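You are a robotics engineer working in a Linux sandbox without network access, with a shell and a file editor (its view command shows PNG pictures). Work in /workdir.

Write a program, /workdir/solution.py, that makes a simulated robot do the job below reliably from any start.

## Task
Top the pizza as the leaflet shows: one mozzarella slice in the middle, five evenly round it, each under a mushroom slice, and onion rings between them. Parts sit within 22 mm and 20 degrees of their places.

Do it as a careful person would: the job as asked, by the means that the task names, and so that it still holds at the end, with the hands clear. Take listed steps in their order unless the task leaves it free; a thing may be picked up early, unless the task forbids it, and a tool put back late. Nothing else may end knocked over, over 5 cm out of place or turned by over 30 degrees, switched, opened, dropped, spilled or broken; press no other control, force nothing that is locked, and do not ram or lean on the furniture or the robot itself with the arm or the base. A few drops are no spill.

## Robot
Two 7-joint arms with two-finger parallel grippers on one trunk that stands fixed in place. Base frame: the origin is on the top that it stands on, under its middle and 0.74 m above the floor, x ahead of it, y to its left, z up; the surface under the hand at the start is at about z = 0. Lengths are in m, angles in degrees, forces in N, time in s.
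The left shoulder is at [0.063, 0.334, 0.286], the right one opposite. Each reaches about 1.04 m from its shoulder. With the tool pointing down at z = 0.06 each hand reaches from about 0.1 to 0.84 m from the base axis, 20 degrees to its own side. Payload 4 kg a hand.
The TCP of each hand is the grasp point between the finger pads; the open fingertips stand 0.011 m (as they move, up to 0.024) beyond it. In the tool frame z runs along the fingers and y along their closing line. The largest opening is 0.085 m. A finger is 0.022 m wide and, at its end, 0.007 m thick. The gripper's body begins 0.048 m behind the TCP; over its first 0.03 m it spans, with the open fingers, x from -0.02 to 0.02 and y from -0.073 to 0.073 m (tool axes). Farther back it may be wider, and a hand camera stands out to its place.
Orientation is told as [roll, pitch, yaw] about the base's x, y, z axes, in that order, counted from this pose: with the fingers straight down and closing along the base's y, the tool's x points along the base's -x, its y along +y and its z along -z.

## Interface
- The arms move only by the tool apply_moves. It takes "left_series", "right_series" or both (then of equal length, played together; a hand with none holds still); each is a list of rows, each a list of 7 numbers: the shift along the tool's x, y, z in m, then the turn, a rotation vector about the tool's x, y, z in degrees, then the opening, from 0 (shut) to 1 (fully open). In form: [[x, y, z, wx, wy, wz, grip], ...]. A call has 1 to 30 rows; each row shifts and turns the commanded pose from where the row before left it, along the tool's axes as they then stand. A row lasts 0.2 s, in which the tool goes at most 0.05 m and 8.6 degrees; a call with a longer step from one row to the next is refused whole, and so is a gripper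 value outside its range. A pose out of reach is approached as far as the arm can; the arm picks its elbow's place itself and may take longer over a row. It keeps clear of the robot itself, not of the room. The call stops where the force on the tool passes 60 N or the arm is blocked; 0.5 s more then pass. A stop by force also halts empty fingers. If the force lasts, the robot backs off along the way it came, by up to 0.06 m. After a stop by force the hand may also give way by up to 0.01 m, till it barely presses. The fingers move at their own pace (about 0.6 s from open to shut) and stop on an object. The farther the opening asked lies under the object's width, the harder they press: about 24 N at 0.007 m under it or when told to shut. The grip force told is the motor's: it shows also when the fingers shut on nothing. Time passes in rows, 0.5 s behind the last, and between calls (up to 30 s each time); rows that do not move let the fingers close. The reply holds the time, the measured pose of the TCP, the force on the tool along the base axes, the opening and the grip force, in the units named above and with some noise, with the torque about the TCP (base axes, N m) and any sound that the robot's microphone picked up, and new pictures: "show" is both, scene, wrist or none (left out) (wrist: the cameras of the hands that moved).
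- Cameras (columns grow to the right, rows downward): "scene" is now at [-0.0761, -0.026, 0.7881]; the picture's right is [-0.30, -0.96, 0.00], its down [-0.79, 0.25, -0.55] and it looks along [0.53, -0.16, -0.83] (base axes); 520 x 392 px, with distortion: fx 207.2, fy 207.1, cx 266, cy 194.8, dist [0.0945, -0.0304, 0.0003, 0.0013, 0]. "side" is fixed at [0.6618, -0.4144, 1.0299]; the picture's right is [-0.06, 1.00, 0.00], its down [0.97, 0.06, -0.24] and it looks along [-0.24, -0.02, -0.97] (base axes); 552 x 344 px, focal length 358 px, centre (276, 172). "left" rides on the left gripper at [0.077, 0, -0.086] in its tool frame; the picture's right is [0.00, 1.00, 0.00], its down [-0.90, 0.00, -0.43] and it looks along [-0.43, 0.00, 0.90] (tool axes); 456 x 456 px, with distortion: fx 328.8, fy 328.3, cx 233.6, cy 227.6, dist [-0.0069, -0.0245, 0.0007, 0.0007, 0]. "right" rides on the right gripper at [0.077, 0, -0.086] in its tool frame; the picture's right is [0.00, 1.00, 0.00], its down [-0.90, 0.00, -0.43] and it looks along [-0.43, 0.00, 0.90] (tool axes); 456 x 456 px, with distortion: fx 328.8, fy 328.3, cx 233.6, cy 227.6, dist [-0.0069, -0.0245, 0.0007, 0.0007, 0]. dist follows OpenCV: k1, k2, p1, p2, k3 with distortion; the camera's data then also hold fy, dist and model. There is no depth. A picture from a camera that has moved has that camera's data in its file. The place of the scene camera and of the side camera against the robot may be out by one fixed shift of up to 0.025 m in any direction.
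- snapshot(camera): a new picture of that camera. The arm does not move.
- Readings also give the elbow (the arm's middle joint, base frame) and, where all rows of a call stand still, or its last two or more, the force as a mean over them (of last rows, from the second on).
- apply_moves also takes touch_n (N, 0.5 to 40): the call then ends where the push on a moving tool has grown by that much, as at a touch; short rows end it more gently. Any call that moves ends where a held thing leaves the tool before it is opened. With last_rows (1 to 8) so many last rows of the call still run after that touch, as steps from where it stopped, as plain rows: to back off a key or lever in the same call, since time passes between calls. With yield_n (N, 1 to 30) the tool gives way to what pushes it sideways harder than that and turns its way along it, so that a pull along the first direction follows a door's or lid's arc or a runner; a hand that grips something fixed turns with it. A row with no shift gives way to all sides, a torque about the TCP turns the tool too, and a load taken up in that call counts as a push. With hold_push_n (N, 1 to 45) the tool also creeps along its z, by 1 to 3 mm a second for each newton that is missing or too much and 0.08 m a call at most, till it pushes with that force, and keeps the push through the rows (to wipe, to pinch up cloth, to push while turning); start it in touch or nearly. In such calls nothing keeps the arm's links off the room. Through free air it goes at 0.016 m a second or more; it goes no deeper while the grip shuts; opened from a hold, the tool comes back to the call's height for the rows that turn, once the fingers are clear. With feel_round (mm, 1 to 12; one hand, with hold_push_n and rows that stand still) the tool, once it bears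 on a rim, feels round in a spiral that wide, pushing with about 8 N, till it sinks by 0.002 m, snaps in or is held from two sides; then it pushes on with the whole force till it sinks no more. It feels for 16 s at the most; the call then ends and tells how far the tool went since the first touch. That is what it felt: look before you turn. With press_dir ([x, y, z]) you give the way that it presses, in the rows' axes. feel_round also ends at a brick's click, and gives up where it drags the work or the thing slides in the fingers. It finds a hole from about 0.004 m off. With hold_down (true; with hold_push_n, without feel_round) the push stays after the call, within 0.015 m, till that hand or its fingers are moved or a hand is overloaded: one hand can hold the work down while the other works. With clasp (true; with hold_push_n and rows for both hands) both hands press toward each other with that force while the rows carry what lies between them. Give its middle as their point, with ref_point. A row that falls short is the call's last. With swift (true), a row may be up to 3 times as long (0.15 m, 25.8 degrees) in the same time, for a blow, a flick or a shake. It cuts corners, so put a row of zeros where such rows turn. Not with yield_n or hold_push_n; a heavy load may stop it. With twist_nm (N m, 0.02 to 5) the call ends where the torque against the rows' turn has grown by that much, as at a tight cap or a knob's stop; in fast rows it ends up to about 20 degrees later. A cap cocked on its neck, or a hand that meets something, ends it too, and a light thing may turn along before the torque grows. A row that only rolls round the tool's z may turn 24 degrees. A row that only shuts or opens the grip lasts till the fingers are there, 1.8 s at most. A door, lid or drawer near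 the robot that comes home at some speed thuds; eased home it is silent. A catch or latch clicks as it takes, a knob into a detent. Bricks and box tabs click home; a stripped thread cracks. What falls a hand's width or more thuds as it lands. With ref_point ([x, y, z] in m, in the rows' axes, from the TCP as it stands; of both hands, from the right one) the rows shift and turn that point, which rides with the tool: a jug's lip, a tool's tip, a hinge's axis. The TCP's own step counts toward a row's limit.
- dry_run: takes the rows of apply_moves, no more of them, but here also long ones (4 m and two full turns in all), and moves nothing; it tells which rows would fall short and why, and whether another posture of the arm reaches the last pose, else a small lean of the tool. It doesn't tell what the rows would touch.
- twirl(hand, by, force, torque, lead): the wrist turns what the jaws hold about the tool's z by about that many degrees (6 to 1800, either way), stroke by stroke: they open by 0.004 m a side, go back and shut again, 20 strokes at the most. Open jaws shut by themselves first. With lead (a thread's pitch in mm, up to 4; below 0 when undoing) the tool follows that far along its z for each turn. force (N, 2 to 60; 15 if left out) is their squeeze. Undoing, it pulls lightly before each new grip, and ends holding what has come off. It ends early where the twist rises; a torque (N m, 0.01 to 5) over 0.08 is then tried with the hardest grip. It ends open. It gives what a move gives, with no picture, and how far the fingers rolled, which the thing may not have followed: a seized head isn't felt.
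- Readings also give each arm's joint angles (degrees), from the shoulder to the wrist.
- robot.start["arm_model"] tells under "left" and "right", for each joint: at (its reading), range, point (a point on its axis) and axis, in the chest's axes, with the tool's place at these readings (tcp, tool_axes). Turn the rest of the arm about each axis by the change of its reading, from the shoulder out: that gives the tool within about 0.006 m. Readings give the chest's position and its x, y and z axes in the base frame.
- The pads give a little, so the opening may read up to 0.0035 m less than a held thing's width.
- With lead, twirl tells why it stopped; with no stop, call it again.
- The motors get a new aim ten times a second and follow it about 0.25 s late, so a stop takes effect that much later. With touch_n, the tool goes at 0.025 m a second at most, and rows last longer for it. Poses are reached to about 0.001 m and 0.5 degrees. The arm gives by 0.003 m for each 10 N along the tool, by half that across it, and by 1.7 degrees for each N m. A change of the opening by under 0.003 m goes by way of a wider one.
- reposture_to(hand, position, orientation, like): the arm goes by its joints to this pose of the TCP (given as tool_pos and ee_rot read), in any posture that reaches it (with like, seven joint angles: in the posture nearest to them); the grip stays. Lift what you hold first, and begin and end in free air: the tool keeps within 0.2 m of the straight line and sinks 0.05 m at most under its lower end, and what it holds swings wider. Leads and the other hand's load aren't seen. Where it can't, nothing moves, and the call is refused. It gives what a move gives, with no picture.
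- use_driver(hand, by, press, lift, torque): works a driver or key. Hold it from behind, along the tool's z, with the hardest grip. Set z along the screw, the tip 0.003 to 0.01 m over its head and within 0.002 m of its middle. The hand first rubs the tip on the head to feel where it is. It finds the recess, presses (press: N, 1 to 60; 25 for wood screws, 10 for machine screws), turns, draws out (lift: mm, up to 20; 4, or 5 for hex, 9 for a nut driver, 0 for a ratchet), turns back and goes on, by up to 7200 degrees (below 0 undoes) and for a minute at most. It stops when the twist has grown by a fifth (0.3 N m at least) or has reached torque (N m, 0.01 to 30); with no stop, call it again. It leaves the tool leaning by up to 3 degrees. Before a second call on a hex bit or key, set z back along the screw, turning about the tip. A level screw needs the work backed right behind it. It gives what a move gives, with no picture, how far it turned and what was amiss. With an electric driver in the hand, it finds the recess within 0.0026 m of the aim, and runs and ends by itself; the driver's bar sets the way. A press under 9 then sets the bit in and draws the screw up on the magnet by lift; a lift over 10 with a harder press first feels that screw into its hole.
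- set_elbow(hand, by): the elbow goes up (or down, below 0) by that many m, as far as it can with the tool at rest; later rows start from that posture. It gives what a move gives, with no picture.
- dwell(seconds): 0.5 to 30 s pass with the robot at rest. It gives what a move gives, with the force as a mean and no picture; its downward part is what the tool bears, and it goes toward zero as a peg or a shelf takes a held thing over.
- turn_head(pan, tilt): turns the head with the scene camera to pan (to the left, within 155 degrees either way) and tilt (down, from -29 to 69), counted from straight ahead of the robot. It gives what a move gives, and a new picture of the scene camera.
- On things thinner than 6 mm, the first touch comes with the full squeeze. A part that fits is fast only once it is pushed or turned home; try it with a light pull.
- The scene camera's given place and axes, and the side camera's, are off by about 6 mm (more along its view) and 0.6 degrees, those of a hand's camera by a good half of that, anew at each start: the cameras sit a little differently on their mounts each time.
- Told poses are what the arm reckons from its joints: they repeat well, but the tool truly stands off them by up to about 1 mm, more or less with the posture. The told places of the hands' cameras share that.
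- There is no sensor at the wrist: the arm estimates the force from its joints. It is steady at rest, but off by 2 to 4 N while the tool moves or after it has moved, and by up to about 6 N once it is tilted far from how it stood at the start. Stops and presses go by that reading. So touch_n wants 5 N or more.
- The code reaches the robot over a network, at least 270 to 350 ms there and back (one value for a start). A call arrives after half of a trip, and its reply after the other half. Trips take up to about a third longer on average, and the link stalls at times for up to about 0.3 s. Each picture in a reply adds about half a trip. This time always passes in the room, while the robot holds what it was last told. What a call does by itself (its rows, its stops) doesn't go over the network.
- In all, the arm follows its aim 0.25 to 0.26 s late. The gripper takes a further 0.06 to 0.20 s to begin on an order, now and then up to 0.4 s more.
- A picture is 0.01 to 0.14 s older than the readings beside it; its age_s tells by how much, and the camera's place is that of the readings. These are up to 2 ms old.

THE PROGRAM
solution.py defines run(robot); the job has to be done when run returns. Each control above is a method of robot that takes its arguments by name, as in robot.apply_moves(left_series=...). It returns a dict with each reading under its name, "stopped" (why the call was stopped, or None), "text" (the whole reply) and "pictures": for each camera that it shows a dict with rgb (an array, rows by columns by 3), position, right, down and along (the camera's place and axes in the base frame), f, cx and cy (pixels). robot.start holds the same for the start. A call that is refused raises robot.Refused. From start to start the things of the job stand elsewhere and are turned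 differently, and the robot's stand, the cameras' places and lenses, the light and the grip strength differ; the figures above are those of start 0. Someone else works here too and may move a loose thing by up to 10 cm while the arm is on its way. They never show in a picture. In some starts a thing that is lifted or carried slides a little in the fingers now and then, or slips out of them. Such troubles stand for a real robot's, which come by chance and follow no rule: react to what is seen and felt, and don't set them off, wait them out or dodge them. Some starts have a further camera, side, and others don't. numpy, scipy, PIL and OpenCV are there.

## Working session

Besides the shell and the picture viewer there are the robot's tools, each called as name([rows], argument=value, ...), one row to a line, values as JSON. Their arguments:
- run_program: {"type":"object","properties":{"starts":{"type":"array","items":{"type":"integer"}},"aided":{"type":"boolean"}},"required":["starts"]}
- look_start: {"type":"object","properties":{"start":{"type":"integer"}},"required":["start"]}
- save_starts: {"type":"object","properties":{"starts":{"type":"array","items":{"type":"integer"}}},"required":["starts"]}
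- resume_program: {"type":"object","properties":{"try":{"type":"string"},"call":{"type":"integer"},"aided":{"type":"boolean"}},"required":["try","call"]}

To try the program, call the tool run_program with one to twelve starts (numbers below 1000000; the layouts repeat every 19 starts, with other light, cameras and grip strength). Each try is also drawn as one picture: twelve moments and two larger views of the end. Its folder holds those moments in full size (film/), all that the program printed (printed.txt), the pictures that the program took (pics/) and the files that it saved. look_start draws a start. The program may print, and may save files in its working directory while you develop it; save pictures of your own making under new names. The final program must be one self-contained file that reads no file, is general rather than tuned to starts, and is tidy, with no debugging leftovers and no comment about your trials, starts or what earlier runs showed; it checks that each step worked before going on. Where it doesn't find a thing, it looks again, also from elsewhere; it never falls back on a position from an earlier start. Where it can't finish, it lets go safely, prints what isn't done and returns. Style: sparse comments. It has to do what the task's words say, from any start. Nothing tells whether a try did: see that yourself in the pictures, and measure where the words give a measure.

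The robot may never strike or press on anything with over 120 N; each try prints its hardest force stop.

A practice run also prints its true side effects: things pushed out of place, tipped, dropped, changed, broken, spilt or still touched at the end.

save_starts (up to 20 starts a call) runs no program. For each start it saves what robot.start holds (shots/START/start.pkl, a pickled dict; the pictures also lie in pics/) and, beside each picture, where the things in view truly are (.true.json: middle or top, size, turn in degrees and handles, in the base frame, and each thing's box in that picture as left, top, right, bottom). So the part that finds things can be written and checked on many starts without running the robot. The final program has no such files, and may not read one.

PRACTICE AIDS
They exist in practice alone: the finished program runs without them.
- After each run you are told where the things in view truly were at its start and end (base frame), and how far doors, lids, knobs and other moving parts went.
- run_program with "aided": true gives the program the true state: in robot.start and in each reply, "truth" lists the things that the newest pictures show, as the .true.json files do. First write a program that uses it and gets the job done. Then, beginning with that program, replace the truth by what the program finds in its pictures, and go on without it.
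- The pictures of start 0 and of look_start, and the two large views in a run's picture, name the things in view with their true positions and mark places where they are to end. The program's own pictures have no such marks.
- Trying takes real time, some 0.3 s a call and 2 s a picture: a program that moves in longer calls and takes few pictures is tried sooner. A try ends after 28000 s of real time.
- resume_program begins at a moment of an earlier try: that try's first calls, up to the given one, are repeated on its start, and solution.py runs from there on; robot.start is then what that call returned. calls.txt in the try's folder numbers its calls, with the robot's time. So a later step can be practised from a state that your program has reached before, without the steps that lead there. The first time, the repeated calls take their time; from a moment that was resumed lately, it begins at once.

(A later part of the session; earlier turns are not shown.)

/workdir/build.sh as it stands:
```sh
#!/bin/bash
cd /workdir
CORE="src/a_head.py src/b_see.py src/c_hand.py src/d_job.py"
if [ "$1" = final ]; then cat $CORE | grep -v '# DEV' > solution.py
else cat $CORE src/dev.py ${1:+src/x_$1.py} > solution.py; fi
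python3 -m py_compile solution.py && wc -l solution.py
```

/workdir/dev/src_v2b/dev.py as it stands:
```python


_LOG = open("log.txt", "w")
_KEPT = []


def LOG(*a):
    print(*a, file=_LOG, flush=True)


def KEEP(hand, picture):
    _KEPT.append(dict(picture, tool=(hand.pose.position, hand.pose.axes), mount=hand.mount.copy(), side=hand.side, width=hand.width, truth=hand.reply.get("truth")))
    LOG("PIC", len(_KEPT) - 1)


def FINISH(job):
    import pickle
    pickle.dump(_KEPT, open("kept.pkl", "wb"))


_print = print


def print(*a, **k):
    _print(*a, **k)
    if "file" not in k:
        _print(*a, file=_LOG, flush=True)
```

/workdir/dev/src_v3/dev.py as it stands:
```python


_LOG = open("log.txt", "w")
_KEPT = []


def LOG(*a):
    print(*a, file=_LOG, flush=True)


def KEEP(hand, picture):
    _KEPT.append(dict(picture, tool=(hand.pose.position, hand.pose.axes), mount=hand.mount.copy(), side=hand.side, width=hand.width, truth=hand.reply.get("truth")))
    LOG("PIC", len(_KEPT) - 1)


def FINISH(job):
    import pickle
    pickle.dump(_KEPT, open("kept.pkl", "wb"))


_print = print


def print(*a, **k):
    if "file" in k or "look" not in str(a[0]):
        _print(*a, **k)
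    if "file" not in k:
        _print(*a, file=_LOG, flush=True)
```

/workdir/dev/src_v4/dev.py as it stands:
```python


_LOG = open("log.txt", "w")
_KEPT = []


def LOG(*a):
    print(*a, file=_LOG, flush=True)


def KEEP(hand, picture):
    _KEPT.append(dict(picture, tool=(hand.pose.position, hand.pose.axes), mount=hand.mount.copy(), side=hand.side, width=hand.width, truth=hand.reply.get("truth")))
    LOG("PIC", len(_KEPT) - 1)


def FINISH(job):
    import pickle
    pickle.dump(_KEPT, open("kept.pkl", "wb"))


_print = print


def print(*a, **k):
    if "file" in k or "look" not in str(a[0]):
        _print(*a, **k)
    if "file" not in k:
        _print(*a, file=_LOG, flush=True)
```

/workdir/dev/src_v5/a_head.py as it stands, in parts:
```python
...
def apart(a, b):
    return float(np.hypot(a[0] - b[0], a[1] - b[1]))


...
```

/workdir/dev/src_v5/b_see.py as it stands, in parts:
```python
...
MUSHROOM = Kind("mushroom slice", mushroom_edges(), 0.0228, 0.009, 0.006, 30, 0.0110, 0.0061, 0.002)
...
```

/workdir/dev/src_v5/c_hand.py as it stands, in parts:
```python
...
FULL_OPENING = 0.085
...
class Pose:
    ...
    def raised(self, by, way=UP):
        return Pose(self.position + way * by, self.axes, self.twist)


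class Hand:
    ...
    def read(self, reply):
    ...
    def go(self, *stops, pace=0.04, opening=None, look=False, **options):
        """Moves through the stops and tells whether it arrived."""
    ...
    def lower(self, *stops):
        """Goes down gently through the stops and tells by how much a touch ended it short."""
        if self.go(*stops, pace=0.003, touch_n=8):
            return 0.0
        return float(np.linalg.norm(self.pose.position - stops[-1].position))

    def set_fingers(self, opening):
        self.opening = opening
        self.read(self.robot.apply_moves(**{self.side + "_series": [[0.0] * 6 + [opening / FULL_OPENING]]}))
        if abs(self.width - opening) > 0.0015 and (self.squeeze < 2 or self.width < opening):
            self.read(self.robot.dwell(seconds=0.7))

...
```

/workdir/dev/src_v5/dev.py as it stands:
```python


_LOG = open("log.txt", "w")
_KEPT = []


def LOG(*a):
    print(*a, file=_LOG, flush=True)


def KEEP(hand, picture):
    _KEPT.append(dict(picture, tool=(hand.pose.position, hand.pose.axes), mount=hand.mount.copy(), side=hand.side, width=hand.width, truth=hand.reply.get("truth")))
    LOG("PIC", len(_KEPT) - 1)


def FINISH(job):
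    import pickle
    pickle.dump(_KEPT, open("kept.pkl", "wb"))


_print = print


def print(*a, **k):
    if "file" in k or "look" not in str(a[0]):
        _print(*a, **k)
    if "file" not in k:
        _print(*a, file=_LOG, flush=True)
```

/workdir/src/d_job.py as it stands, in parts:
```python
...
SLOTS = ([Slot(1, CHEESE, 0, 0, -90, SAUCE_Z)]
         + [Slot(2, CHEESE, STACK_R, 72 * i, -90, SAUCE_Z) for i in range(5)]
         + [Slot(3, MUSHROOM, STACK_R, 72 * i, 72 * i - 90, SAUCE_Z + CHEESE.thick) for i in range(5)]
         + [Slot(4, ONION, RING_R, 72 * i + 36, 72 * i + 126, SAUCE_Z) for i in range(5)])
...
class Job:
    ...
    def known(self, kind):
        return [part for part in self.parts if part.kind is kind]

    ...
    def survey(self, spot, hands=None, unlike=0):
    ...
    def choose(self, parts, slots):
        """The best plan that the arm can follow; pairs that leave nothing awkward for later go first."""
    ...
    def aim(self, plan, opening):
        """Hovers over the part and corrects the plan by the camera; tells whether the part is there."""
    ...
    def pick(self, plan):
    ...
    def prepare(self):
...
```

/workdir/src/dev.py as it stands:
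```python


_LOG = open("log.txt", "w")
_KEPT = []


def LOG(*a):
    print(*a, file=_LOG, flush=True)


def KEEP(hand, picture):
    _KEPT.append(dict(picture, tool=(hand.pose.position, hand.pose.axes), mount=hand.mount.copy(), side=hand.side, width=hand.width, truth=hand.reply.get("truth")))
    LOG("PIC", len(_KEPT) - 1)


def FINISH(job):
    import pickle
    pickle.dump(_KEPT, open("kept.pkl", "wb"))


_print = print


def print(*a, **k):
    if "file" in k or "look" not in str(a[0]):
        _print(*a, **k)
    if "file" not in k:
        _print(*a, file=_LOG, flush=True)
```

```bash
cd /workdir; python3 - <<'E'
import re,collections
for r in ('036_start118','036_start102'):
    D=collections.defaultdict(list)
    for l in open(f'/workdir/runs/{r}/log.txt'):
        if l.startswith('PROBE'):
            v=list(map(float,re.findall(r'-?\d+\.?\d*',l)))
            D[v[0]].append(v)
    print(r)
    for a in sorted(D):
        print(a,' '.join(('%.1f/%.0f'%(v[5]-50,v[6]))+('>%.0f'%v[9] if abs(v[9]-v[6])>1.5 else '')+('L' if v[7]>1.75 else '') for v in D[a]))
E
```

```text
036_start118
51.2 3.6/8 3.2/12 3.6/7 3.2/10 3.2/8 3.2/11 3.2/9L 2.8/16>9 2.8/14>10 2.8/7 3.2/6 2.8/6
51.3 3.6/8 3.2/11 3.6/8 3.6/7 3.2/11 3.2/10 3.2/10 3.2/6 3.2/6 2.8/17>6 3.2/6L 3.2/5L
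51.4 3.6/7 3.2/11 3.6/6 3.2/10 3.2/9 3.2/10L 3.2/7 3.2/6L 2.8/16>6 2.8/17>6 3.2/6 3.2/6
51.5 3.6/6L 3.2/11 3.6/7 3.2/10 3.6/6 3.2/16>9 2.8/17>4 2.5/42>4L 3.2/6 3.2/6L 3.2/6 9.8/0>5L
51.6 3.2/16>6 3.2/10 3.2/10 3.2/9L 3.2/17>6 3.2/6 3.2/6 9.8/0>14L 3.2/6L 15.5/0>4L 3.2/6L 2.5/40>16L
51.7 3.2/17>6 3.6/5 3.2/16>6 3.6/6 3.6/6L 3.2/6 3.2/6 2.8/16>5 3.2/5 2.8/0>6L 2.8/15>4 3.2/6
51.8 3.2/16>6 3.6/6 3.6/4>6L 3.6/6 3.6/6 3.6/4>7L 17.2/1>22L 3.2/4 3.2/5 2.8/16>3 3.2/5 3.2/4
51.9 3.2/16>5 3.6/6 3.2/16>6 3.6/5 3.6/6L 3.6/4 3.2/5 3.2/3 3.2/4 2.8/28>2 3.2/3 3.2/5
52.0 3.6/6 3.6/5L 3.6/5 3.6/8 3.6/4 2.8/39>5 3.2/4 3.2/4 3.2/3 3.2/2 3.2/4 3.2/5
52.1 3.6/5 3.2/5>12L 2.8/39>5 3.6/6L 3.6/5 3.6/4 3.2/3 3.2/4 3.2/2 3.2/3 3.2/2 3.2/4
52.2 3.6/6 3.6/5 3.6/4 2.8/39>3 3.6/5 3.6/3 3.2/3 3.2/3 3.2/4 3.2/4 3.2/2 3.2/1
52.3 3.6/5 3.6/3 3.6/4 3.6/3 3.6/4 3.6/2 3.2/3 3.2/1 3.2/1 3.2/2 3.2/2 3.2/3
52.4 3.6/4 3.6/4 3.6/4 3.6/2 3.6/4 3.6/1 3.6/2 3.2/1 3.2/1 3.2/1 3.2/3 3.2/3
52.5 3.6/3 3.6/3 3.6/4 3.6/3 3.6/3 3.6/2 3.6/1 3.2/2 3.2/2 3.2/0 3.2/2 3.2/2
52.6 3.6/2 3.6/2 3.6/4 3.6/2 3.6/3 3.6/1 3.6/1 3.2/1 3.2/1 3.2/2 3.2/2 3.2/0
52.7 3.6/3 3.6/3 3.6/3 3.6/2 3.6/2 3.6/2 3.6/1 3.2/2 3.2/1 3.2/1 3.2/1 3.2/2
52.8 3.6/4 3.6/1 3.6/2 3.6/1 3.6/2 3.6/3 3.6/0 3.2/1 3.6/0 3.2/0 3.2/0 3.2/1
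52.9 3.6/2 3.6/1 3.6/2 3.6/2 3.6/2 3.6/1 3.6/2 3.2/0 3.2/2 3.2/0 3.2/1 3.2/2
53.0 3.6/2 3.9/0 3.6/2 3.6/1 3.6/1 3.6/0 3.2/2 3.2/2 3.2/1 3.2/1 3.2/0 3.2/2
53.1 3.6/2 3.9/0 3.6/2 3.6/0 3.6/0 3.6/0 3.6/2 3.6/0 3.6/0 3.2/1 3.2/0 3.6/0
036_start102
51.2 3.5/4 3.5/4 3.5/4 3.5/6 3.5/4 3.5/6 3.5/3 3.5/3 3.5/4 3.5/4 3.5/3 3.5/4
51.3 3.5/4 3.5/3 3.5/4 3.5/4 3.5/3 3.5/3 3.5/3 3.5/4 3.5/4 3.5/4 3.5/4 3.5/4
51.4 3.5/4 3.5/4 3.5/3 3.5/4 3.5/3 3.5/4 3.5/3 3.5/4 3.5/4 3.5/4 3.5/3 3.5/3
51.5 3.5/4 3.5/4 3.5/4 3.5/4 3.5/4 3.5/4 3.5/3 3.5/4 3.5/3 3.5/3 3.5/3 3.5/4
51.6 3.5/5 3.5/5 3.5/3 3.5/5 3.5/5 3.5/4 3.5/5 3.5/4 3.5/4 3.5/3 3.5/3 3.5/3
51.7 3.5/5 3.5/8>4 3.5/4L 3.5/3 3.5/4 3.5/4L 3.5/5 3.5/3 3.5/3 3.5/3 3.5/3 3.5/4L
51.8 3.5/4 3.5/3 3.5/4L 3.5/4 3.5/3 3.5/4L 3.5/4 3.5/3 3.5/7>4 3.5/7>4 3.5/2 3.2/8>4
51.9 3.5/8>3 3.5/2 3.5/4L 3.5/2 3.5/4L 3.5/3 3.5/2 3.5/8>2 3.5/4L 3.5/2L 3.2/8>3 3.2/8>2
52.0 3.5/2 3.5/2L 3.5/2 3.5/8>3 3.5/2L 3.5/7>2 3.5/2 3.5/4L 3.5/2 3.5/2 3.5/1 3.5/3
52.1 3.5/3 3.5/7>2 3.5/2L 3.5/3 3.5/2 3.5/3 3.5/2L 3.5/2 3.5/3L 3.5/2 3.5/3 3.5/2
52.2 3.5/3 3.5/2 3.5/2 3.5/3 3.5/2 3.5/2 3.5/7>2 3.5/2 3.5/7>3 3.5/2 3.5/3 3.5/2
52.3 3.5/3 3.5/3 3.5/2 3.5/8>2 3.5/2 3.5/2 3.5/2 3.5/3 3.5/2 3.5/2 3.5/2 3.5/2
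52.4 3.5/2 3.5/3 3.5/2 3.5/2 3.5/2 3.5/2 3.5/3 3.5/2 3.5/2 3.5/3 3.5/2 3.5/2
52.5 3.5/2 3.5/2 3.5/2 3.5/2 3.5/2 3.5/1 3.5/2 3.5/2 3.5/2 3.5/2 3.5/2 3.5/1
52.6 3.5/2 3.5/2 3.5/1 3.5/3 3.5/2 3.5/1 3.5/2 3.5/2 3.5/2 3.5/0 3.5/0 3.5/2
52.7 3.5/2 3.5/2 3.5/1 3.5/1 3.5/2 3.5/1 3.5/2 3.5/1 3.5/2 3.5/0 3.5/2 3.5/1
52.8 3.5/2 3.5/2 3.5/0 3.5/2 3.5/1 3.5/0 3.5/0 3.5/1 3.5/1 3.5/1 3.5/2 3.5/1
52.9 3.5/0 3.5/0 3.5/1 3.5/1 3.5/1 3.5/2 3.5/1 3.5/0 3.5/1 3.5/0 3.5/1 3.5/0
53.0 3.5/0 3.5/0 3.5/1 3.5/0 3.5/1 3.5/1 3.5/1 3.5/0 3.5/0 3.5/1 3.5/1 3.5/0
53.1 3.5/0 3.5/0 3.5/1 3.5/1 3.5/1 3.5/0 3.5/1 3.5/1 3.5/0 3.5/0 3.5/0 3.5/1
```

```bash
cd /workdir && cat > src/x_light.py <<'E'


def run(robot):
    rng = np.random.default_rng(3)
    job = Job(robot)
    job.prepare()
    for hand in job.hands:
        hand.set_fingers(0.0)
        a = hand.squeeze
        hand.read(robot.dwell(seconds=0.5))
        LOG("SHUT", hand.side, a, hand.squeeze, hand.width)
        hand.set_fingers(FULL_OPENING)
    job.survey(job.boards[MUSHROOM])
    job.survey(job.boards[MUSHROOM])
    slots = [s for s in SLOTS if s.step == 3]
    done = []
    for number, (lo, hi) in enumerate([(43.5, 45.2), (43.2, 43.5), (42.9, 43.2), (42.6, 42.9), (42.2, 42.6)]):
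        for _ in range(3):
            job.survey(job.boards[MUSHROOM])
            parts = [p for p in sorted(job.known(MUSHROOM), key=lambda p: p.top[0]) if all(apart(p.top, q) > 0.025 for q in done)]
            plan = job.choose(parts[:1], slots) if parts else None
            if plan and job.aim(plan, 0.06):
                break
        else:
            continue
        hand = plan.hand
        hand.lower(plan.pick)
        for i in range(70):
            w0, asked = rng.uniform(50, 62), rng.uniform(lo, hi)
            hand.set_fingers(w0 / 1000)
            opened, t = hand.width, hand.reply["clock"]
            hand.set_fingers(asked / 1000)
            LOG("LIGHT %d angle %d from %.2f %.1f asked %.2f w %.1f F %.1f dt %.1f" % (number, plan.angle, w0, 1000 * opened, asked, 1000 * hand.width, hand.squeeze, hand.reply["clock"] - t))
        hand.set_fingers(0.06)
        hand.go(plan.pick.raised(0.02), pace=0.01)
        done.append(plan.part.top)
E
./build.sh light
```

```text
1463 solution.py
```

run_program(starts=[118,23], aided=true)

```text
start 118: the program ran to its end; ended at 1058 s after 768 calls; force stops 0; side effects: topping mushroom3 broken; topping mushroom4 broken; topping mushroom5 broken; picture: runs/037_start118/film.png
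truly, at the start (base frame, m): pizza base middle [0.417, -0.247, 0.008], turned -45.0 degrees; mozzarella slice middle [0.117, -0.116, 0.017], turned 159.0 degrees; mozzarella slice middle [0.183, -0.174, 0.017], turned -134.0 degrees; mozzarella slice middle [0.177, -0.048, 0.017], turned -67.0 degrees; mozzarella slice middle [0.243, -0.106, 0.017], turned 0.0 degrees; mozzarella slice middle [0.236, 0.019, 0.017], turned 67.0 degrees; mozzarella slice middle [0.302, -0.039, 0.017], turned 134.0 degrees; mushroom slice middle [0.491, -0.473, 0.017], turned 155.0 degrees; mushroom slice middle [0.538, -0.521, 0.017], turned -138.0 degrees; mushroom slice middle [0.586, -0.57, 0.017], turned -71.0 degrees; mushroom slice middle [0.542, -0.423, 0.017], turned -4.0 degrees; mushroom slice middle [0.59, -0.471, 0.017], turned 63.0 degrees; onion ring middle [0.593, -0.372, 0.017], turned 155.0 degrees; onion ring middle [0.641, -0.42, 0.017], turned -138.0 degrees; onion ring middle [0.689, -0.468, 0.017], turned -71.0 degrees; onion ring middle [0.643, -0.321, 0.017], turned -4.0 degrees
truly, at the end (base frame, m): pizza base middle [0.417, -0.247, 0.008], turned -45.0 degrees; mozzarella slice middle [0.117, -0.116, 0.017], turned 159.0 degrees; mozzarella slice middle [0.183, -0.174, 0.017], turned -134.0 degrees; mozzarella slice middle [0.177, -0.048, 0.017], turned -67.0 degrees; mozzarella slice middle [0.243, -0.106, 0.017], turned 0.0 degrees; mozzarella slice middle [0.236, 0.019, 0.017], turned 67.0 degrees; mozzarella slice middle [0.302, -0.039, 0.017], turned 134.0 degrees; mushroom slice middle [0.491, -0.474, 0.017], turned 154.0 degrees; mushroom slice middle [0.54, -0.52, 0.017], turned -139.0 degrees; mushroom slice middle [0.587, -0.57, 0.017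], turned -71.0 degrees; mushroom slice middle [0.543, -0.423, 0.017], turned -4.0 degrees; mushroom slice middle [0.591, -0.47, 0.017], turned 63.0 degrees; onion ring middle [0.593, -0.372, 0.017], turned 155.0 degrees; onion ring middle [0.641, -0.42, 0.017], turned -138.0 degrees; onion ring middle [0.689, -0.468, 0.017], turned -71.0 degrees; onion ring middle [0.643, -0.321, 0.017], turned -4.0 degrees

start 23: the program ran to its end; ended at 1096 s after 769 calls; force stops 0; side effects: topping mushroom3 broken; picture: runs/037_start23/film.png
truly, at the start (base frame, m): pizza base middle [0.417, -0.247, 0.008], turned -45.0 degrees; mozzarella slice middle [0.117, -0.116, 0.017], turned 159.0 degrees; mozzarella slice middle [0.183, -0.174, 0.017], turned -134.0 degrees; mozzarella slice middle [0.177, -0.048, 0.017], turned -67.0 degrees; mozzarella slice middle [0.243, -0.106, 0.017], turned 0.0 degrees; mozzarella slice middle [0.236, 0.019, 0.017], turned 67.0 degrees; mozzarella slice middle [0.302, -0.039, 0.017], turned 134.0 degrees; mushroom slice middle [0.491, -0.473, 0.017], turned 155.0 degrees; mushroom slice middle [0.538, -0.521, 0.017], turned -138.0 degrees; mushroom slice middle [0.586, -0.57, 0.017], turned -71.0 degrees; mushroom slice middle [0.542, -0.423, 0.017], turned -4.0 degrees; mushroom slice middle [0.59, -0.471, 0.017], turned 63.0 degrees; onion ring middle [0.593, -0.372, 0.017], turned 155.0 degrees; onion ring middle [0.641, -0.42, 0.017], turned -138.0 degrees; onion ring middle [0.689, -0.468, 0.017], turned -71.0 degrees; onion ring middle [0.643, -0.321, 0.017], turned -4.0 degrees
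truly, at the end (base frame, m): pizza base middle [0.417, -0.247, 0.008], turned -45.0 degrees; mozzarella slice middle [0.117, -0.116, 0.017], turned 159.0 degrees; mozzarella slice middle [0.183, -0.174, 0.017], turned -134.0 degrees; mozzarella slice middle [0.177, -0.048, 0.017], turned -67.0 degrees; mozzarella slice middle [0.243, -0.106, 0.017], turned 0.0 degrees; mozzarella slice middle [0.236, 0.019, 0.017], turned 67.0 degrees; mozzarella slice middle [0.302, -0.039, 0.017], turned 134.0 degrees; mushroom slice middle [0.49, -0.473, 0.017], turned 155.0 degrees; mushroom slice middle [0.538, -0.521, 0.017], turned -138.0 degrees; mushroom slice middle [0.586, -0.569, 0.017], turned -71.0 degrees; mushroom slice middle [0.542, -0.423, 0.017], turned -4.0 degrees; mushroom slice middle [0.591, -0.47, 0.017], turned 63.0 degrees; onion ring middle [0.593, -0.372, 0.017], turned 155.0 degrees; onion ring middle [0.641, -0.42, 0.017], turned -138.0 degrees; onion ring middle [0.689, -0.468, 0.017], turned -71.0 degrees; onion ring middle [0.644, -0.321, 0.017], turned -4.0 degrees
```

```bash
cd /workdir; python3 - <<'E'
import re,collections
for r in ('037_start118','037_start23'):
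    D=collections.defaultdict(list)
    for l in open(f'/workdir/runs/{r}/log.txt'):
        if l.startswith('SHUT'): print(l.strip())
        if l.startswith('LIGHT'):
            v=list(map(float,re.findall(r'-?\d+\.?\d*',l))); D[v[0]].append(v)
    print(r)
    for a in sorted(D):
        rows=D[a] if a else sorted(D[a],key=lambda v:v[4])
        print(int(a),int(rows[0][1]),' '.join('%.1f:%.1f/%.1f'%(v[4]-40,v[5]-40,v[6])+('L' if v[7]>1.75 else '') for v in rows))
E
```

```text
SHUT left 35.0 35.5 0.0
SHUT right 35.0 35.7 0.0
037_start118
0 90 3.6:4.4/0.9 3.6:4.1/1.4 3.6:4.4/1.0 3.7:4.1/0.7 3.7:4.4/0.8 3.7:4.1/1.0 3.7:4.1/1.0 3.7:4.4/0.7 3.8:4.1/0.9 3.8:4.1/1.1 3.8:4.4/1.4 3.8:4.8/0.7 3.8:4.1/1.5 3.8:4.1/1.3 3.9:4.1/1.5 3.9:4.4/0.8 3.9:4.4/0.8 3.9:4.4/1.1 4.0:4.4/0.2 4.0:4.8/0.6 4.0:4.4/0.7 4.0:4.1/1.3 4.0:4.8/0.1 4.1:4.4/1.2 4.1:4.8/0.0 4.1:4.8/0.9 4.1:4.4/0.8 4.1:4.8/0.1 4.2:4.4/1.0 4.2:4.8/1.5 4.2:4.8/0.6 4.2:4.8/0.0 4.2:4.8/0.5 4.2:4.4/0.7 4.4:4.8/1.1 4.4:4.4/1.0 4.4:4.8/0.2 4.4:4.8/0.2 4.4:4.4/1.2 4.4:5.1/0.0 4.5:4.8/0.2 4.5:4.8/0.4 4.5:4.4/0.3 4.5:4.8/0.3 4.5:4.4/0.1 4.5:4.8/0.2 4.6:4.4/0.5 4.6:5.1/0.1 4.6:4.4/1.0 4.6:5.1/0.2 4.6:4.8/0.4 4.7:4.8/0.0 4.7:5.1/0.1 4.8:5.1/0.1 4.8:4.8/0.1 4.8:5.1/0.0 4.8:4.8/0.1 4.8:5.1/0.0 4.8:4.8/0.0 4.8:5.5/0.1 4.9:5.1/0.1 4.9:5.1/0.0 4.9:5.1/0.0 4.9:5.1/0.0 5.0:4.8/0.1 5.1:5.1/0.0 5.1:5.1/0.0 5.1:5.1/0.1 5.1:5.5/0.1 5.1:5.5/0.0
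1 270 3.4:4.1/1.7 3.3:3.7/2.0 3.3:4.1/1.5 3.3:2.7/4.2 3.3:4.1/1.1 3.5:4.1/1.0 3.3:3.7/1.6 3.5:4.1/1.0 3.2:2.7/4.4 3.5:4.1/1.6 3.4:2.7/4.6 3.4:4.1/1.7 3.4:4.1/1.0 3.2:3.7/2.1 3.5:4.1/1.3 3.4:4.1/0.5 3.3:3.7/1.3 3.3:4.1/1.2 3.4:4.4/0.6 3.4:3.7/1.2 3.2:4.1/0.4 3.5:4.4/0.8 3.5:4.4/0.5 3.3:4.1/1.1 3.4:4.1/1.3 3.4:4.4/0.7 3.4:4.1/1.6 3.4:4.1/0.6 3.3:3.7/2.3 3.4:4.1/1.6 3.3:4.1/0.8 3.4:3.7/1.7 3.4:4.1/0.8 3.3:4.4/1.4 3.4:3.7/2.0 3.5:4.1/1.2 3.5:4.4/1.1 3.2:3.7/1.7 3.3:4.1/1.2 3.3:4.4/1.5 3.2:3.7/1.8 3.4:4.1/1.0 3.2:3.7/1.8 3.3:4.1/1.8 3.4:4.1/1.2 3.5:4.4/0.9 3.4:4.1/1.3 3.4:4.1/0.9 3.5:4.4/0.8 3.4:3.7/1.9 3.3:4.1/1.0 3.4:4.4/0.8 3.3:3.7/1.8 3.4:4.1/0.5 3.4:4.4/1.1 3.4:3.7/2.1 3.3:4.1/1.1 3.5:4.4/1.0 3.2:3.7/1.9 3.5:4.1/1.5 3.3:3.7/2.1 3.3:4.1/1.1 3.4:4.1/0.9 3.3:3.7/1.9 3.3:4.1/1.0 3.4:4.1/1.2 3.4:3.7/1.9 3.4:4.1/1.0 3.4:4.1/0.6 3.5:3.7/2.1
2 90 3.1:2.7/5.5 2.9:2.7/4.9 3.1:4.1/1.6 3.1:2.7/4.5 3.0:4.1/1.6 3.1:3.7/2.4 3.0:2.7/4.9 3.0:4.1/1.1 3.1:3.7/2.4 3.1:2.7/5.4 3.0:2.7/5.1 3.2:4.1/2.3 3.1:3.7/1.9 3.0:2.7/4.5 3.0:2.3/5.2 3.0:2.7/4.8 3.2:4.1/2.0 3.2:2.7/5.1 3.2:4.1/1.2 3.1:3.7/1.8 3.0:2.7/4.3 3.1:2.7/5.1 3.0:4.1/2.2 3.1:3.7/3.0 3.1:2.7/4.9 3.0:2.7/5.1 3.1:4.1/1.5 3.0:3.7/2.6 3.0:2.7/4.5 3.1:2.7/4.9L 3.1:4.1/0.8 3.0:3.7/2.4 3.0:2.7/5.2 3.1:2.7/4.4 3.0:2.7/4.4 3.2:4.1/1.4 2.9:3.7/1.9 3.0:4.1/1.5 3.1:3.7/2.3 2.9:2.7/5.0 3.2:4.4/0.0L 3.0:3.7/0.1 3.1:3.7/0.0 3.1:3.7/0.0 3.0:3.7/0.1 3.0:3.7/0.0 2.9:3.7/0.1 3.1:3.7/0.2 2.9:3.7/0.0 3.1:3.7/0.0 2.9:3.7/0.0 3.1:3.7/0.1 3.0:3.7/0.0 3.1:3.7/0.0 3.1:3.7/0.0 3.2:3.7/0.0 2.9:3.7/0.1 3.1:3.7/0.0 3.1:3.7/0.1 3.0:3.7/0.0 3.0:3.7/0.0 3.0:3.7/0.2 2.9:3.7/0.0 3.1:3.7/0.1 3.0:3.7/0.1 3.2:3.7/0.0 3.0:3.7/0.1 3.1:3.7/0.1 3.1:3.7/0.1 3.1:3.7/0.1
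3 270 2.8:3.0/2.8 2.6:3.0/0.0L 2.6:3.0/0.1 2.7:3.0/0.1 2.7:3.0/0.1 2.6:3.0/0.1 2.9:3.0/0.1 2.7:3.0/0.1 2.8:3.0/0.0 2.7:3.0/0.1 2.7:3.0/0.1 2.8:3.0/0.0 2.9:3.0/0.0 2.6:3.0/0.1 2.6:3.0/0.1 2.8:3.0/0.0 2.8:3.0/0.1 2.8:3.0/0.0 2.7:3.0/0.0 2.6:3.0/0.1 2.8:3.0/0.0 2.6:3.0/0.1 2.8:3.0/0.1 2.6:3.0/0.0 2.8:3.0/0.1 2.7:3.0/0.0 2.7:3.0/0.0 2.6:3.0/0.0 2.9:3.0/0.0 2.7:3.0/0.0 2.6:3.0/0.1 2.7:3.0/0.1 2.9:3.0/0.1 2.7:3.0/0.0 2.9:3.0/0.1 2.8:3.0/0.0 2.6:3.0/0.1 2.6:3.0/0.1 2.6:3.0/0.1 2.8:3.0/0.1 2.7:3.0/0.1 2.7:3.0/0.1 2.8:3.0/0.1 2.7:3.0/0.2 2.7:3.0/0.1 2.9:3.0/0.0 2.6:3.0/0.0 2.9:3.0/0.1 2.7:3.0/0.1 2.9:3.0/0.0 2.8:3.0/0.0 2.6:3.0/0.0 2.7:3.0/0.1 2.7:3.0/0.0 2.8:3.0/0.0 2.6:3.0/0.1 2.7:3.0/0.1 2.7:3.0/0.0 2.8:3.0/0.1 2.6:3.0/0.0 2.8:3.0/0.0 2.9:3.0/0.0 2.6:3.0/0.0 2.6:3.0/0.1 2.9:3.0/0.1 2.8:3.0/0.1 2.8:3.0/0.0 2.9:3.0/0.0 2.9:3.0/0.0 2.8:3.0/0.0
4 90 2.4:3.0/3.5 2.3:3.0/3.4 2.5:2.3/4.9 2.3:3.0/3.0 2.5:2.7/5.0 2.5:3.0/2.5 2.4:3.0/3.6 2.5:3.0/0.1L 2.5:2.0/0.2 2.5:2.0/0.1 2.6:3.0/0.1 2.4:2.0/0.0 2.3:2.0/0.0 2.2:2.0/0.0 2.3:2.0/0.0 2.4:2.0/0.0 2.2:2.0/0.0 2.6:3.0/0.1 2.4:2.0/0.1 2.2:2.0/0.1 2.5:2.0/0.1 2.4:2.0/0.1 2.5:2.0/0.1 2.3:2.0/0.0 2.3:2.0/0.1 2.2:2.0/0.2 2.3:2.0/0.1 2.3:2.0/0.1 2.4:2.0/0.0 2.4:2.0/0.0 2.4:2.0/0.0 2.2:2.0/0.1 2.5:2.0/0.0 2.5:2.0/0.1 2.2:2.0/0.1 2.3:2.0/0.0 2.4:2.0/0.0 2.2:2.0/0.0 2.3:2.0/0.0 2.5:2.0/0.0 2.5:3.0/0.1 2.2:2.0/0.0 2.5:2.0/0.1 2.4:2.0/0.0 2.4:2.0/0.0 2.5:2.0/0.1 2.2:2.0/0.1 2.5:2.0/0.0 2.3:2.0/0.0 2.5:3.0/0.1 2.2:2.0/0.1 2.4:2.0/0.1 2.3:2.0/0.2 2.5:3.0/0.0 2.6:3.0/0.1 2.5:2.0/0.0 2.6:3.0/0.1 2.3:2.0/0.0 2.4:2.0/0.0 2.3:2.0/0.1 2.4:2.0/0.0 2.5:3.0/0.1 2.6:3.0/0.2 2.3:2.0/0.1 2.5:2.0/0.1 2.5:2.0/0.0 2.4:2.0/0.0 2.2:2.0/0.0 2.6:3.0/0.1 2.2:2.0/0.0
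SHUT left 31.1 31.6 0.0
SHUT right 27.8 27.3 0.0
037_start23
0 90 3.6:4.2/1.3 3.6:4.2/1.3 3.6:4.2/1.9 3.7:4.5/0.7 3.7:4.2/0.8 3.7:4.2/0.3 3.7:4.5/1.0 3.7:4.5/0.1 3.8:4.8/1.2 3.8:4.2/1.0 3.8:4.5/0.6 3.8:4.8/1.2 3.8:4.2/0.3 3.8:4.2/1.3 3.9:4.2/0.9 3.9:4.5/0.6 3.9:4.8/1.4 3.9:4.8/1.1 4.0:4.2/1.1 4.0:4.2/0.4 4.0:4.8/0.1 4.0:4.5/1.2 4.0:4.5/0.8 4.1:4.8/0.0 4.1:4.2/1.4 4.1:4.8/0.0 4.1:4.5/1.0 4.1:4.8/0.0 4.2:4.5/1.1 4.2:4.5/0.8 4.2:4.8/0.9 4.2:4.8/0.1 4.2:4.5/0.9 4.2:4.8/0.2 4.4:4.8/0.1 4.4:4.8/0.5 4.4:4.5/1.4 4.4:4.8/0.1 4.4:4.5/1.3 4.4:4.8/1.2 4.5:4.8/0.1 4.5:4.8/0.1 4.5:4.8/0.6 4.5:4.8/0.8 4.5:4.8/1.4 4.5:4.8/0.2 4.6:4.8/0.8 4.6:5.1/0.0 4.6:4.8/0.1 4.6:4.8/1.1 4.6:5.1/0.2 4.7:4.8/0.0 4.7:5.1/0.0 4.8:5.1/0.2 4.8:4.8/0.1 4.8:5.1/0.0 4.8:4.8/0.3 4.8:4.8/0.0 4.8:4.8/0.4 4.8:4.8/0.4 4.9:5.1/0.0 4.9:4.8/0.5 4.9:5.1/0.0 4.9:5.1/0.1 5.0:5.1/0.1 5.1:5.1/0.0 5.1:5.1/0.1 5.1:5.4/0.0 5.1:5.1/0.1 5.1:5.4/0.1
1 270 3.4:4.2/1.1 3.3:3.5/1.7 3.3:4.2/1.0 3.3:3.5/2.0 3.3:4.2/1.1 3.5:4.5/1.1 3.3:3.5/2.4 3.5:4.2/0.9 3.2:3.5/1.8 3.5:4.2/1.5 3.4:4.5/0.8 3.4:3.5/2.1 3.4:4.2/2.1 3.2:3.5/1.6 3.5:4.2/1.3 3.4:4.5/1.5 3.3:3.5/2.0 3.3:2.9/4.2 3.4:4.2/1.7 3.4:4.5/1.1 3.2:3.5/2.2 3.5:4.2/1.2 3.5:4.5/1.2 3.3:4.2/2.2 3.4:4.2/1.3 3.4:4.5/0.9 3.4:4.2/1.5 3.4:4.2/1.1 3.3:3.5/2.2 3.4:4.2/0.8 3.3:4.5/0.5 3.4:4.2/1.5L 3.4:4.2/1.4 3.3:3.5/2.0 3.4:4.2/1.0 3.5:4.5/0.8 3.5:3.5/1.2 3.2:4.2/1.0 3.3:3.5/2.1 3.3:4.2/1.0 3.2:3.5/2.1 3.4:4.2/1.5 3.2:3.5/2.3 3.3:4.2/1.0 3.4:4.5/0.8 3.5:3.5/1.6 3.4:4.2/0.8 3.4:2.9/3.8 3.5:4.2/1.1 3.4:3.5/1.8 3.3:4.2/1.8 3.4:4.5/0.7 3.3:3.5/2.0 3.4:4.2/0.7 3.4:4.5/1.1 3.4:4.2/1.8 3.3:4.2/0.4 3.5:4.5/1.6 3.2:4.2/1.9 3.5:2.9/4.8 3.3:2.9/4.6L 3.3:2.9/4.3 3.4:4.2/0.9 3.3:3.5/2.4 3.3:2.9/4.3 3.4:4.2/1.5 3.4:4.5/0.8 3.4:4.2/2.5 3.4:4.2/0.9 3.5:2.9/4.6
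2 90 3.1:2.9/4.4 2.9:2.9/5.2 3.1:2.9/4.8 3.1:2.9/4.2 3.0:2.9/4.5 3.1:4.2/1.4 3.0:3.5/2.4 3.0:4.2/1.2 3.1:3.5/2.1 3.1:2.2/5.4 3.0:2.9/5.4 3.2:4.2/1.2 3.1:3.5/2.0 3.0:2.9/4.5 3.0:2.9/4.7 3.0:2.9/5.5 3.2:2.9/4.2 3.2:2.9/4.9 3.2:2.9/4.3 3.1:2.9/4.8 3.0:2.9/4.9 3.1:2.9/4.4 3.0:2.9/4.8 3.1:4.2/1.7 3.1:3.5/1.6 3.0:2.9/4.6 3.1:2.9/4.5 3.0:2.9/5.1 3.0:2.9/5.1 3.1:2.9/4.5 3.1:4.2/0.7 3.0:3.5/2.1 3.0:2.9/4.4 3.1:4.2/0.8 3.0:3.5/2.1 3.2:4.2/1.5 2.9:3.5/2.0 3.0:2.9/4.9 3.1:2.9/4.3 2.9:2.9/4.4 3.2:4.2/1.4 3.0:3.5/2.1 3.1:2.9/4.5 3.1:2.9/4.5 3.0:2.9/4.9 3.0:2.9/5.1 2.9:2.2/5.2 3.1:2.9/5.0 2.9:3.5/2.9 3.1:2.9/4.6 2.9:2.9/4.9 3.1:4.2/0.9 3.0:3.5/2.0 3.1:2.9/4.4 3.1:2.9/4.3 3.2:4.2/1.2 2.9:3.5/2.4 3.1:2.9/4.8 3.1:2.9/4.7 3.0:2.9/5.4 3.0:2.9/4.3 3.0:2.9/4.7 2.9:2.2/5.3 3.1:2.9/5.0 3.0:2.9/4.4 3.2:4.2/1.3 3.0:3.5/2.0 3.1:4.2/0.6 3.1:3.5/2.0 3.1:2.9/4.5
3 270 2.8:3.2/2.5 2.6:2.9/0.0L 2.6:2.9/0.0 2.7:2.9/0.0 2.7:2.9/0.1 2.6:2.9/0.1 2.9:2.9/0.1 2.7:2.9/0.0 2.8:2.9/0.0 2.7:2.9/0.0 2.7:2.9/0.1 2.8:2.9/0.1 2.9:2.9/0.0 2.6:2.9/0.1 2.6:2.9/0.1 2.8:2.9/0.0 2.8:2.9/0.0 2.8:2.9/0.0 2.7:2.9/0.0 2.6:2.9/0.0 2.8:2.9/0.0 2.6:2.9/0.0 2.8:2.9/0.1 2.6:2.9/0.1 2.8:2.9/0.1 2.7:2.9/0.0 2.7:2.9/0.0 2.6:2.9/0.0 2.9:2.9/0.0 2.7:2.9/0.0 2.6:2.9/0.0 2.7:2.9/0.1 2.9:2.9/0.1 2.7:2.9/0.0 2.9:2.9/0.1 2.8:2.9/0.0 2.6:2.9/0.0 2.6:2.9/0.1 2.6:2.9/0.2 2.8:2.9/0.0 2.7:2.9/0.0 2.7:2.9/0.1 2.8:2.9/0.1 2.7:2.9/0.1 2.7:2.9/0.0 2.9:2.9/0.0 2.6:2.9/0.1 2.9:2.9/0.0 2.7:2.9/0.1 2.9:2.9/0.1 2.8:2.9/0.0 2.6:2.9/0.1 2.7:2.9/0.2 2.7:2.9/0.0 2.8:2.9/0.0 2.6:2.9/0.1 2.7:2.2/0.0 2.7:2.2/0.0 2.8:2.2/0.1 2.6:2.2/0.1 2.8:2.2/0.0 2.9:2.2/0.1 2.6:2.2/0.0 2.6:2.2/0.1 2.9:2.2/0.1 2.8:2.2/0.0 2.8:2.2/0.1 2.9:2.2/0.1 2.9:2.2/0.1 2.8:2.2/0.2
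4 90 2.4:2.9/5.4 2.3:2.2/0.0L 2.5:2.2/0.0 2.3:2.2/0.1 2.5:2.2/0.0 2.5:2.2/0.0 2.4:2.2/0.2 2.5:2.2/0.0 2.5:2.2/0.1 2.5:2.2/0.1 2.6:2.2/0.0 2.4:2.2/0.0 2.3:2.2/0.1 2.2:2.2/0.0 2.3:2.2/0.0 2.4:2.2/0.0L 2.2:2.2/0.0 2.6:2.2/0.0 2.4:2.2/0.1 2.2:2.2/0.0 2.5:2.2/0.0 2.4:2.2/0.1 2.5:2.2/0.2 2.3:2.2/0.0 2.3:2.2/0.0 2.2:2.2/0.0 2.3:2.2/0.0 2.3:2.2/0.0 2.4:2.2/0.1 2.4:2.2/0.1 2.4:2.2/0.2 2.2:2.2/0.0 2.5:2.2/0.1 2.5:2.2/0.1 2.2:2.2/0.0 2.3:2.2/0.1 2.4:2.2/0.0 2.2:2.2/0.2 2.3:2.2/0.2 2.5:2.2/0.1 2.5:2.2/0.1 2.2:2.2/0.0 2.5:2.2/0.1 2.4:2.2/0.0 2.4:2.2/0.1 2.5:2.2/0.0 2.2:2.2/0.1 2.5:2.2/0.0 2.3:2.2/0.1 2.5:2.2/0.0 2.2:2.2/0.1 2.4:2.2/0.1 2.3:2.2/0.0 2.5:2.2/0.0 2.6:2.2/0.1 2.5:2.2/0.1 2.6:2.2/0.0 2.3:2.2/0.1 2.4:2.2/0.2 2.3:2.2/0.0 2.4:2.2/0.1 2.5:2.2/0.1 2.6:2.2/0.0 2.3:2.2/0.1 2.5:2.2/0.0 2.5:2.2/0.1 2.4:2.2/0.0 2.2:2.2/0.1 2.6:2.2/0.2 2.2:2.2/0.0
```

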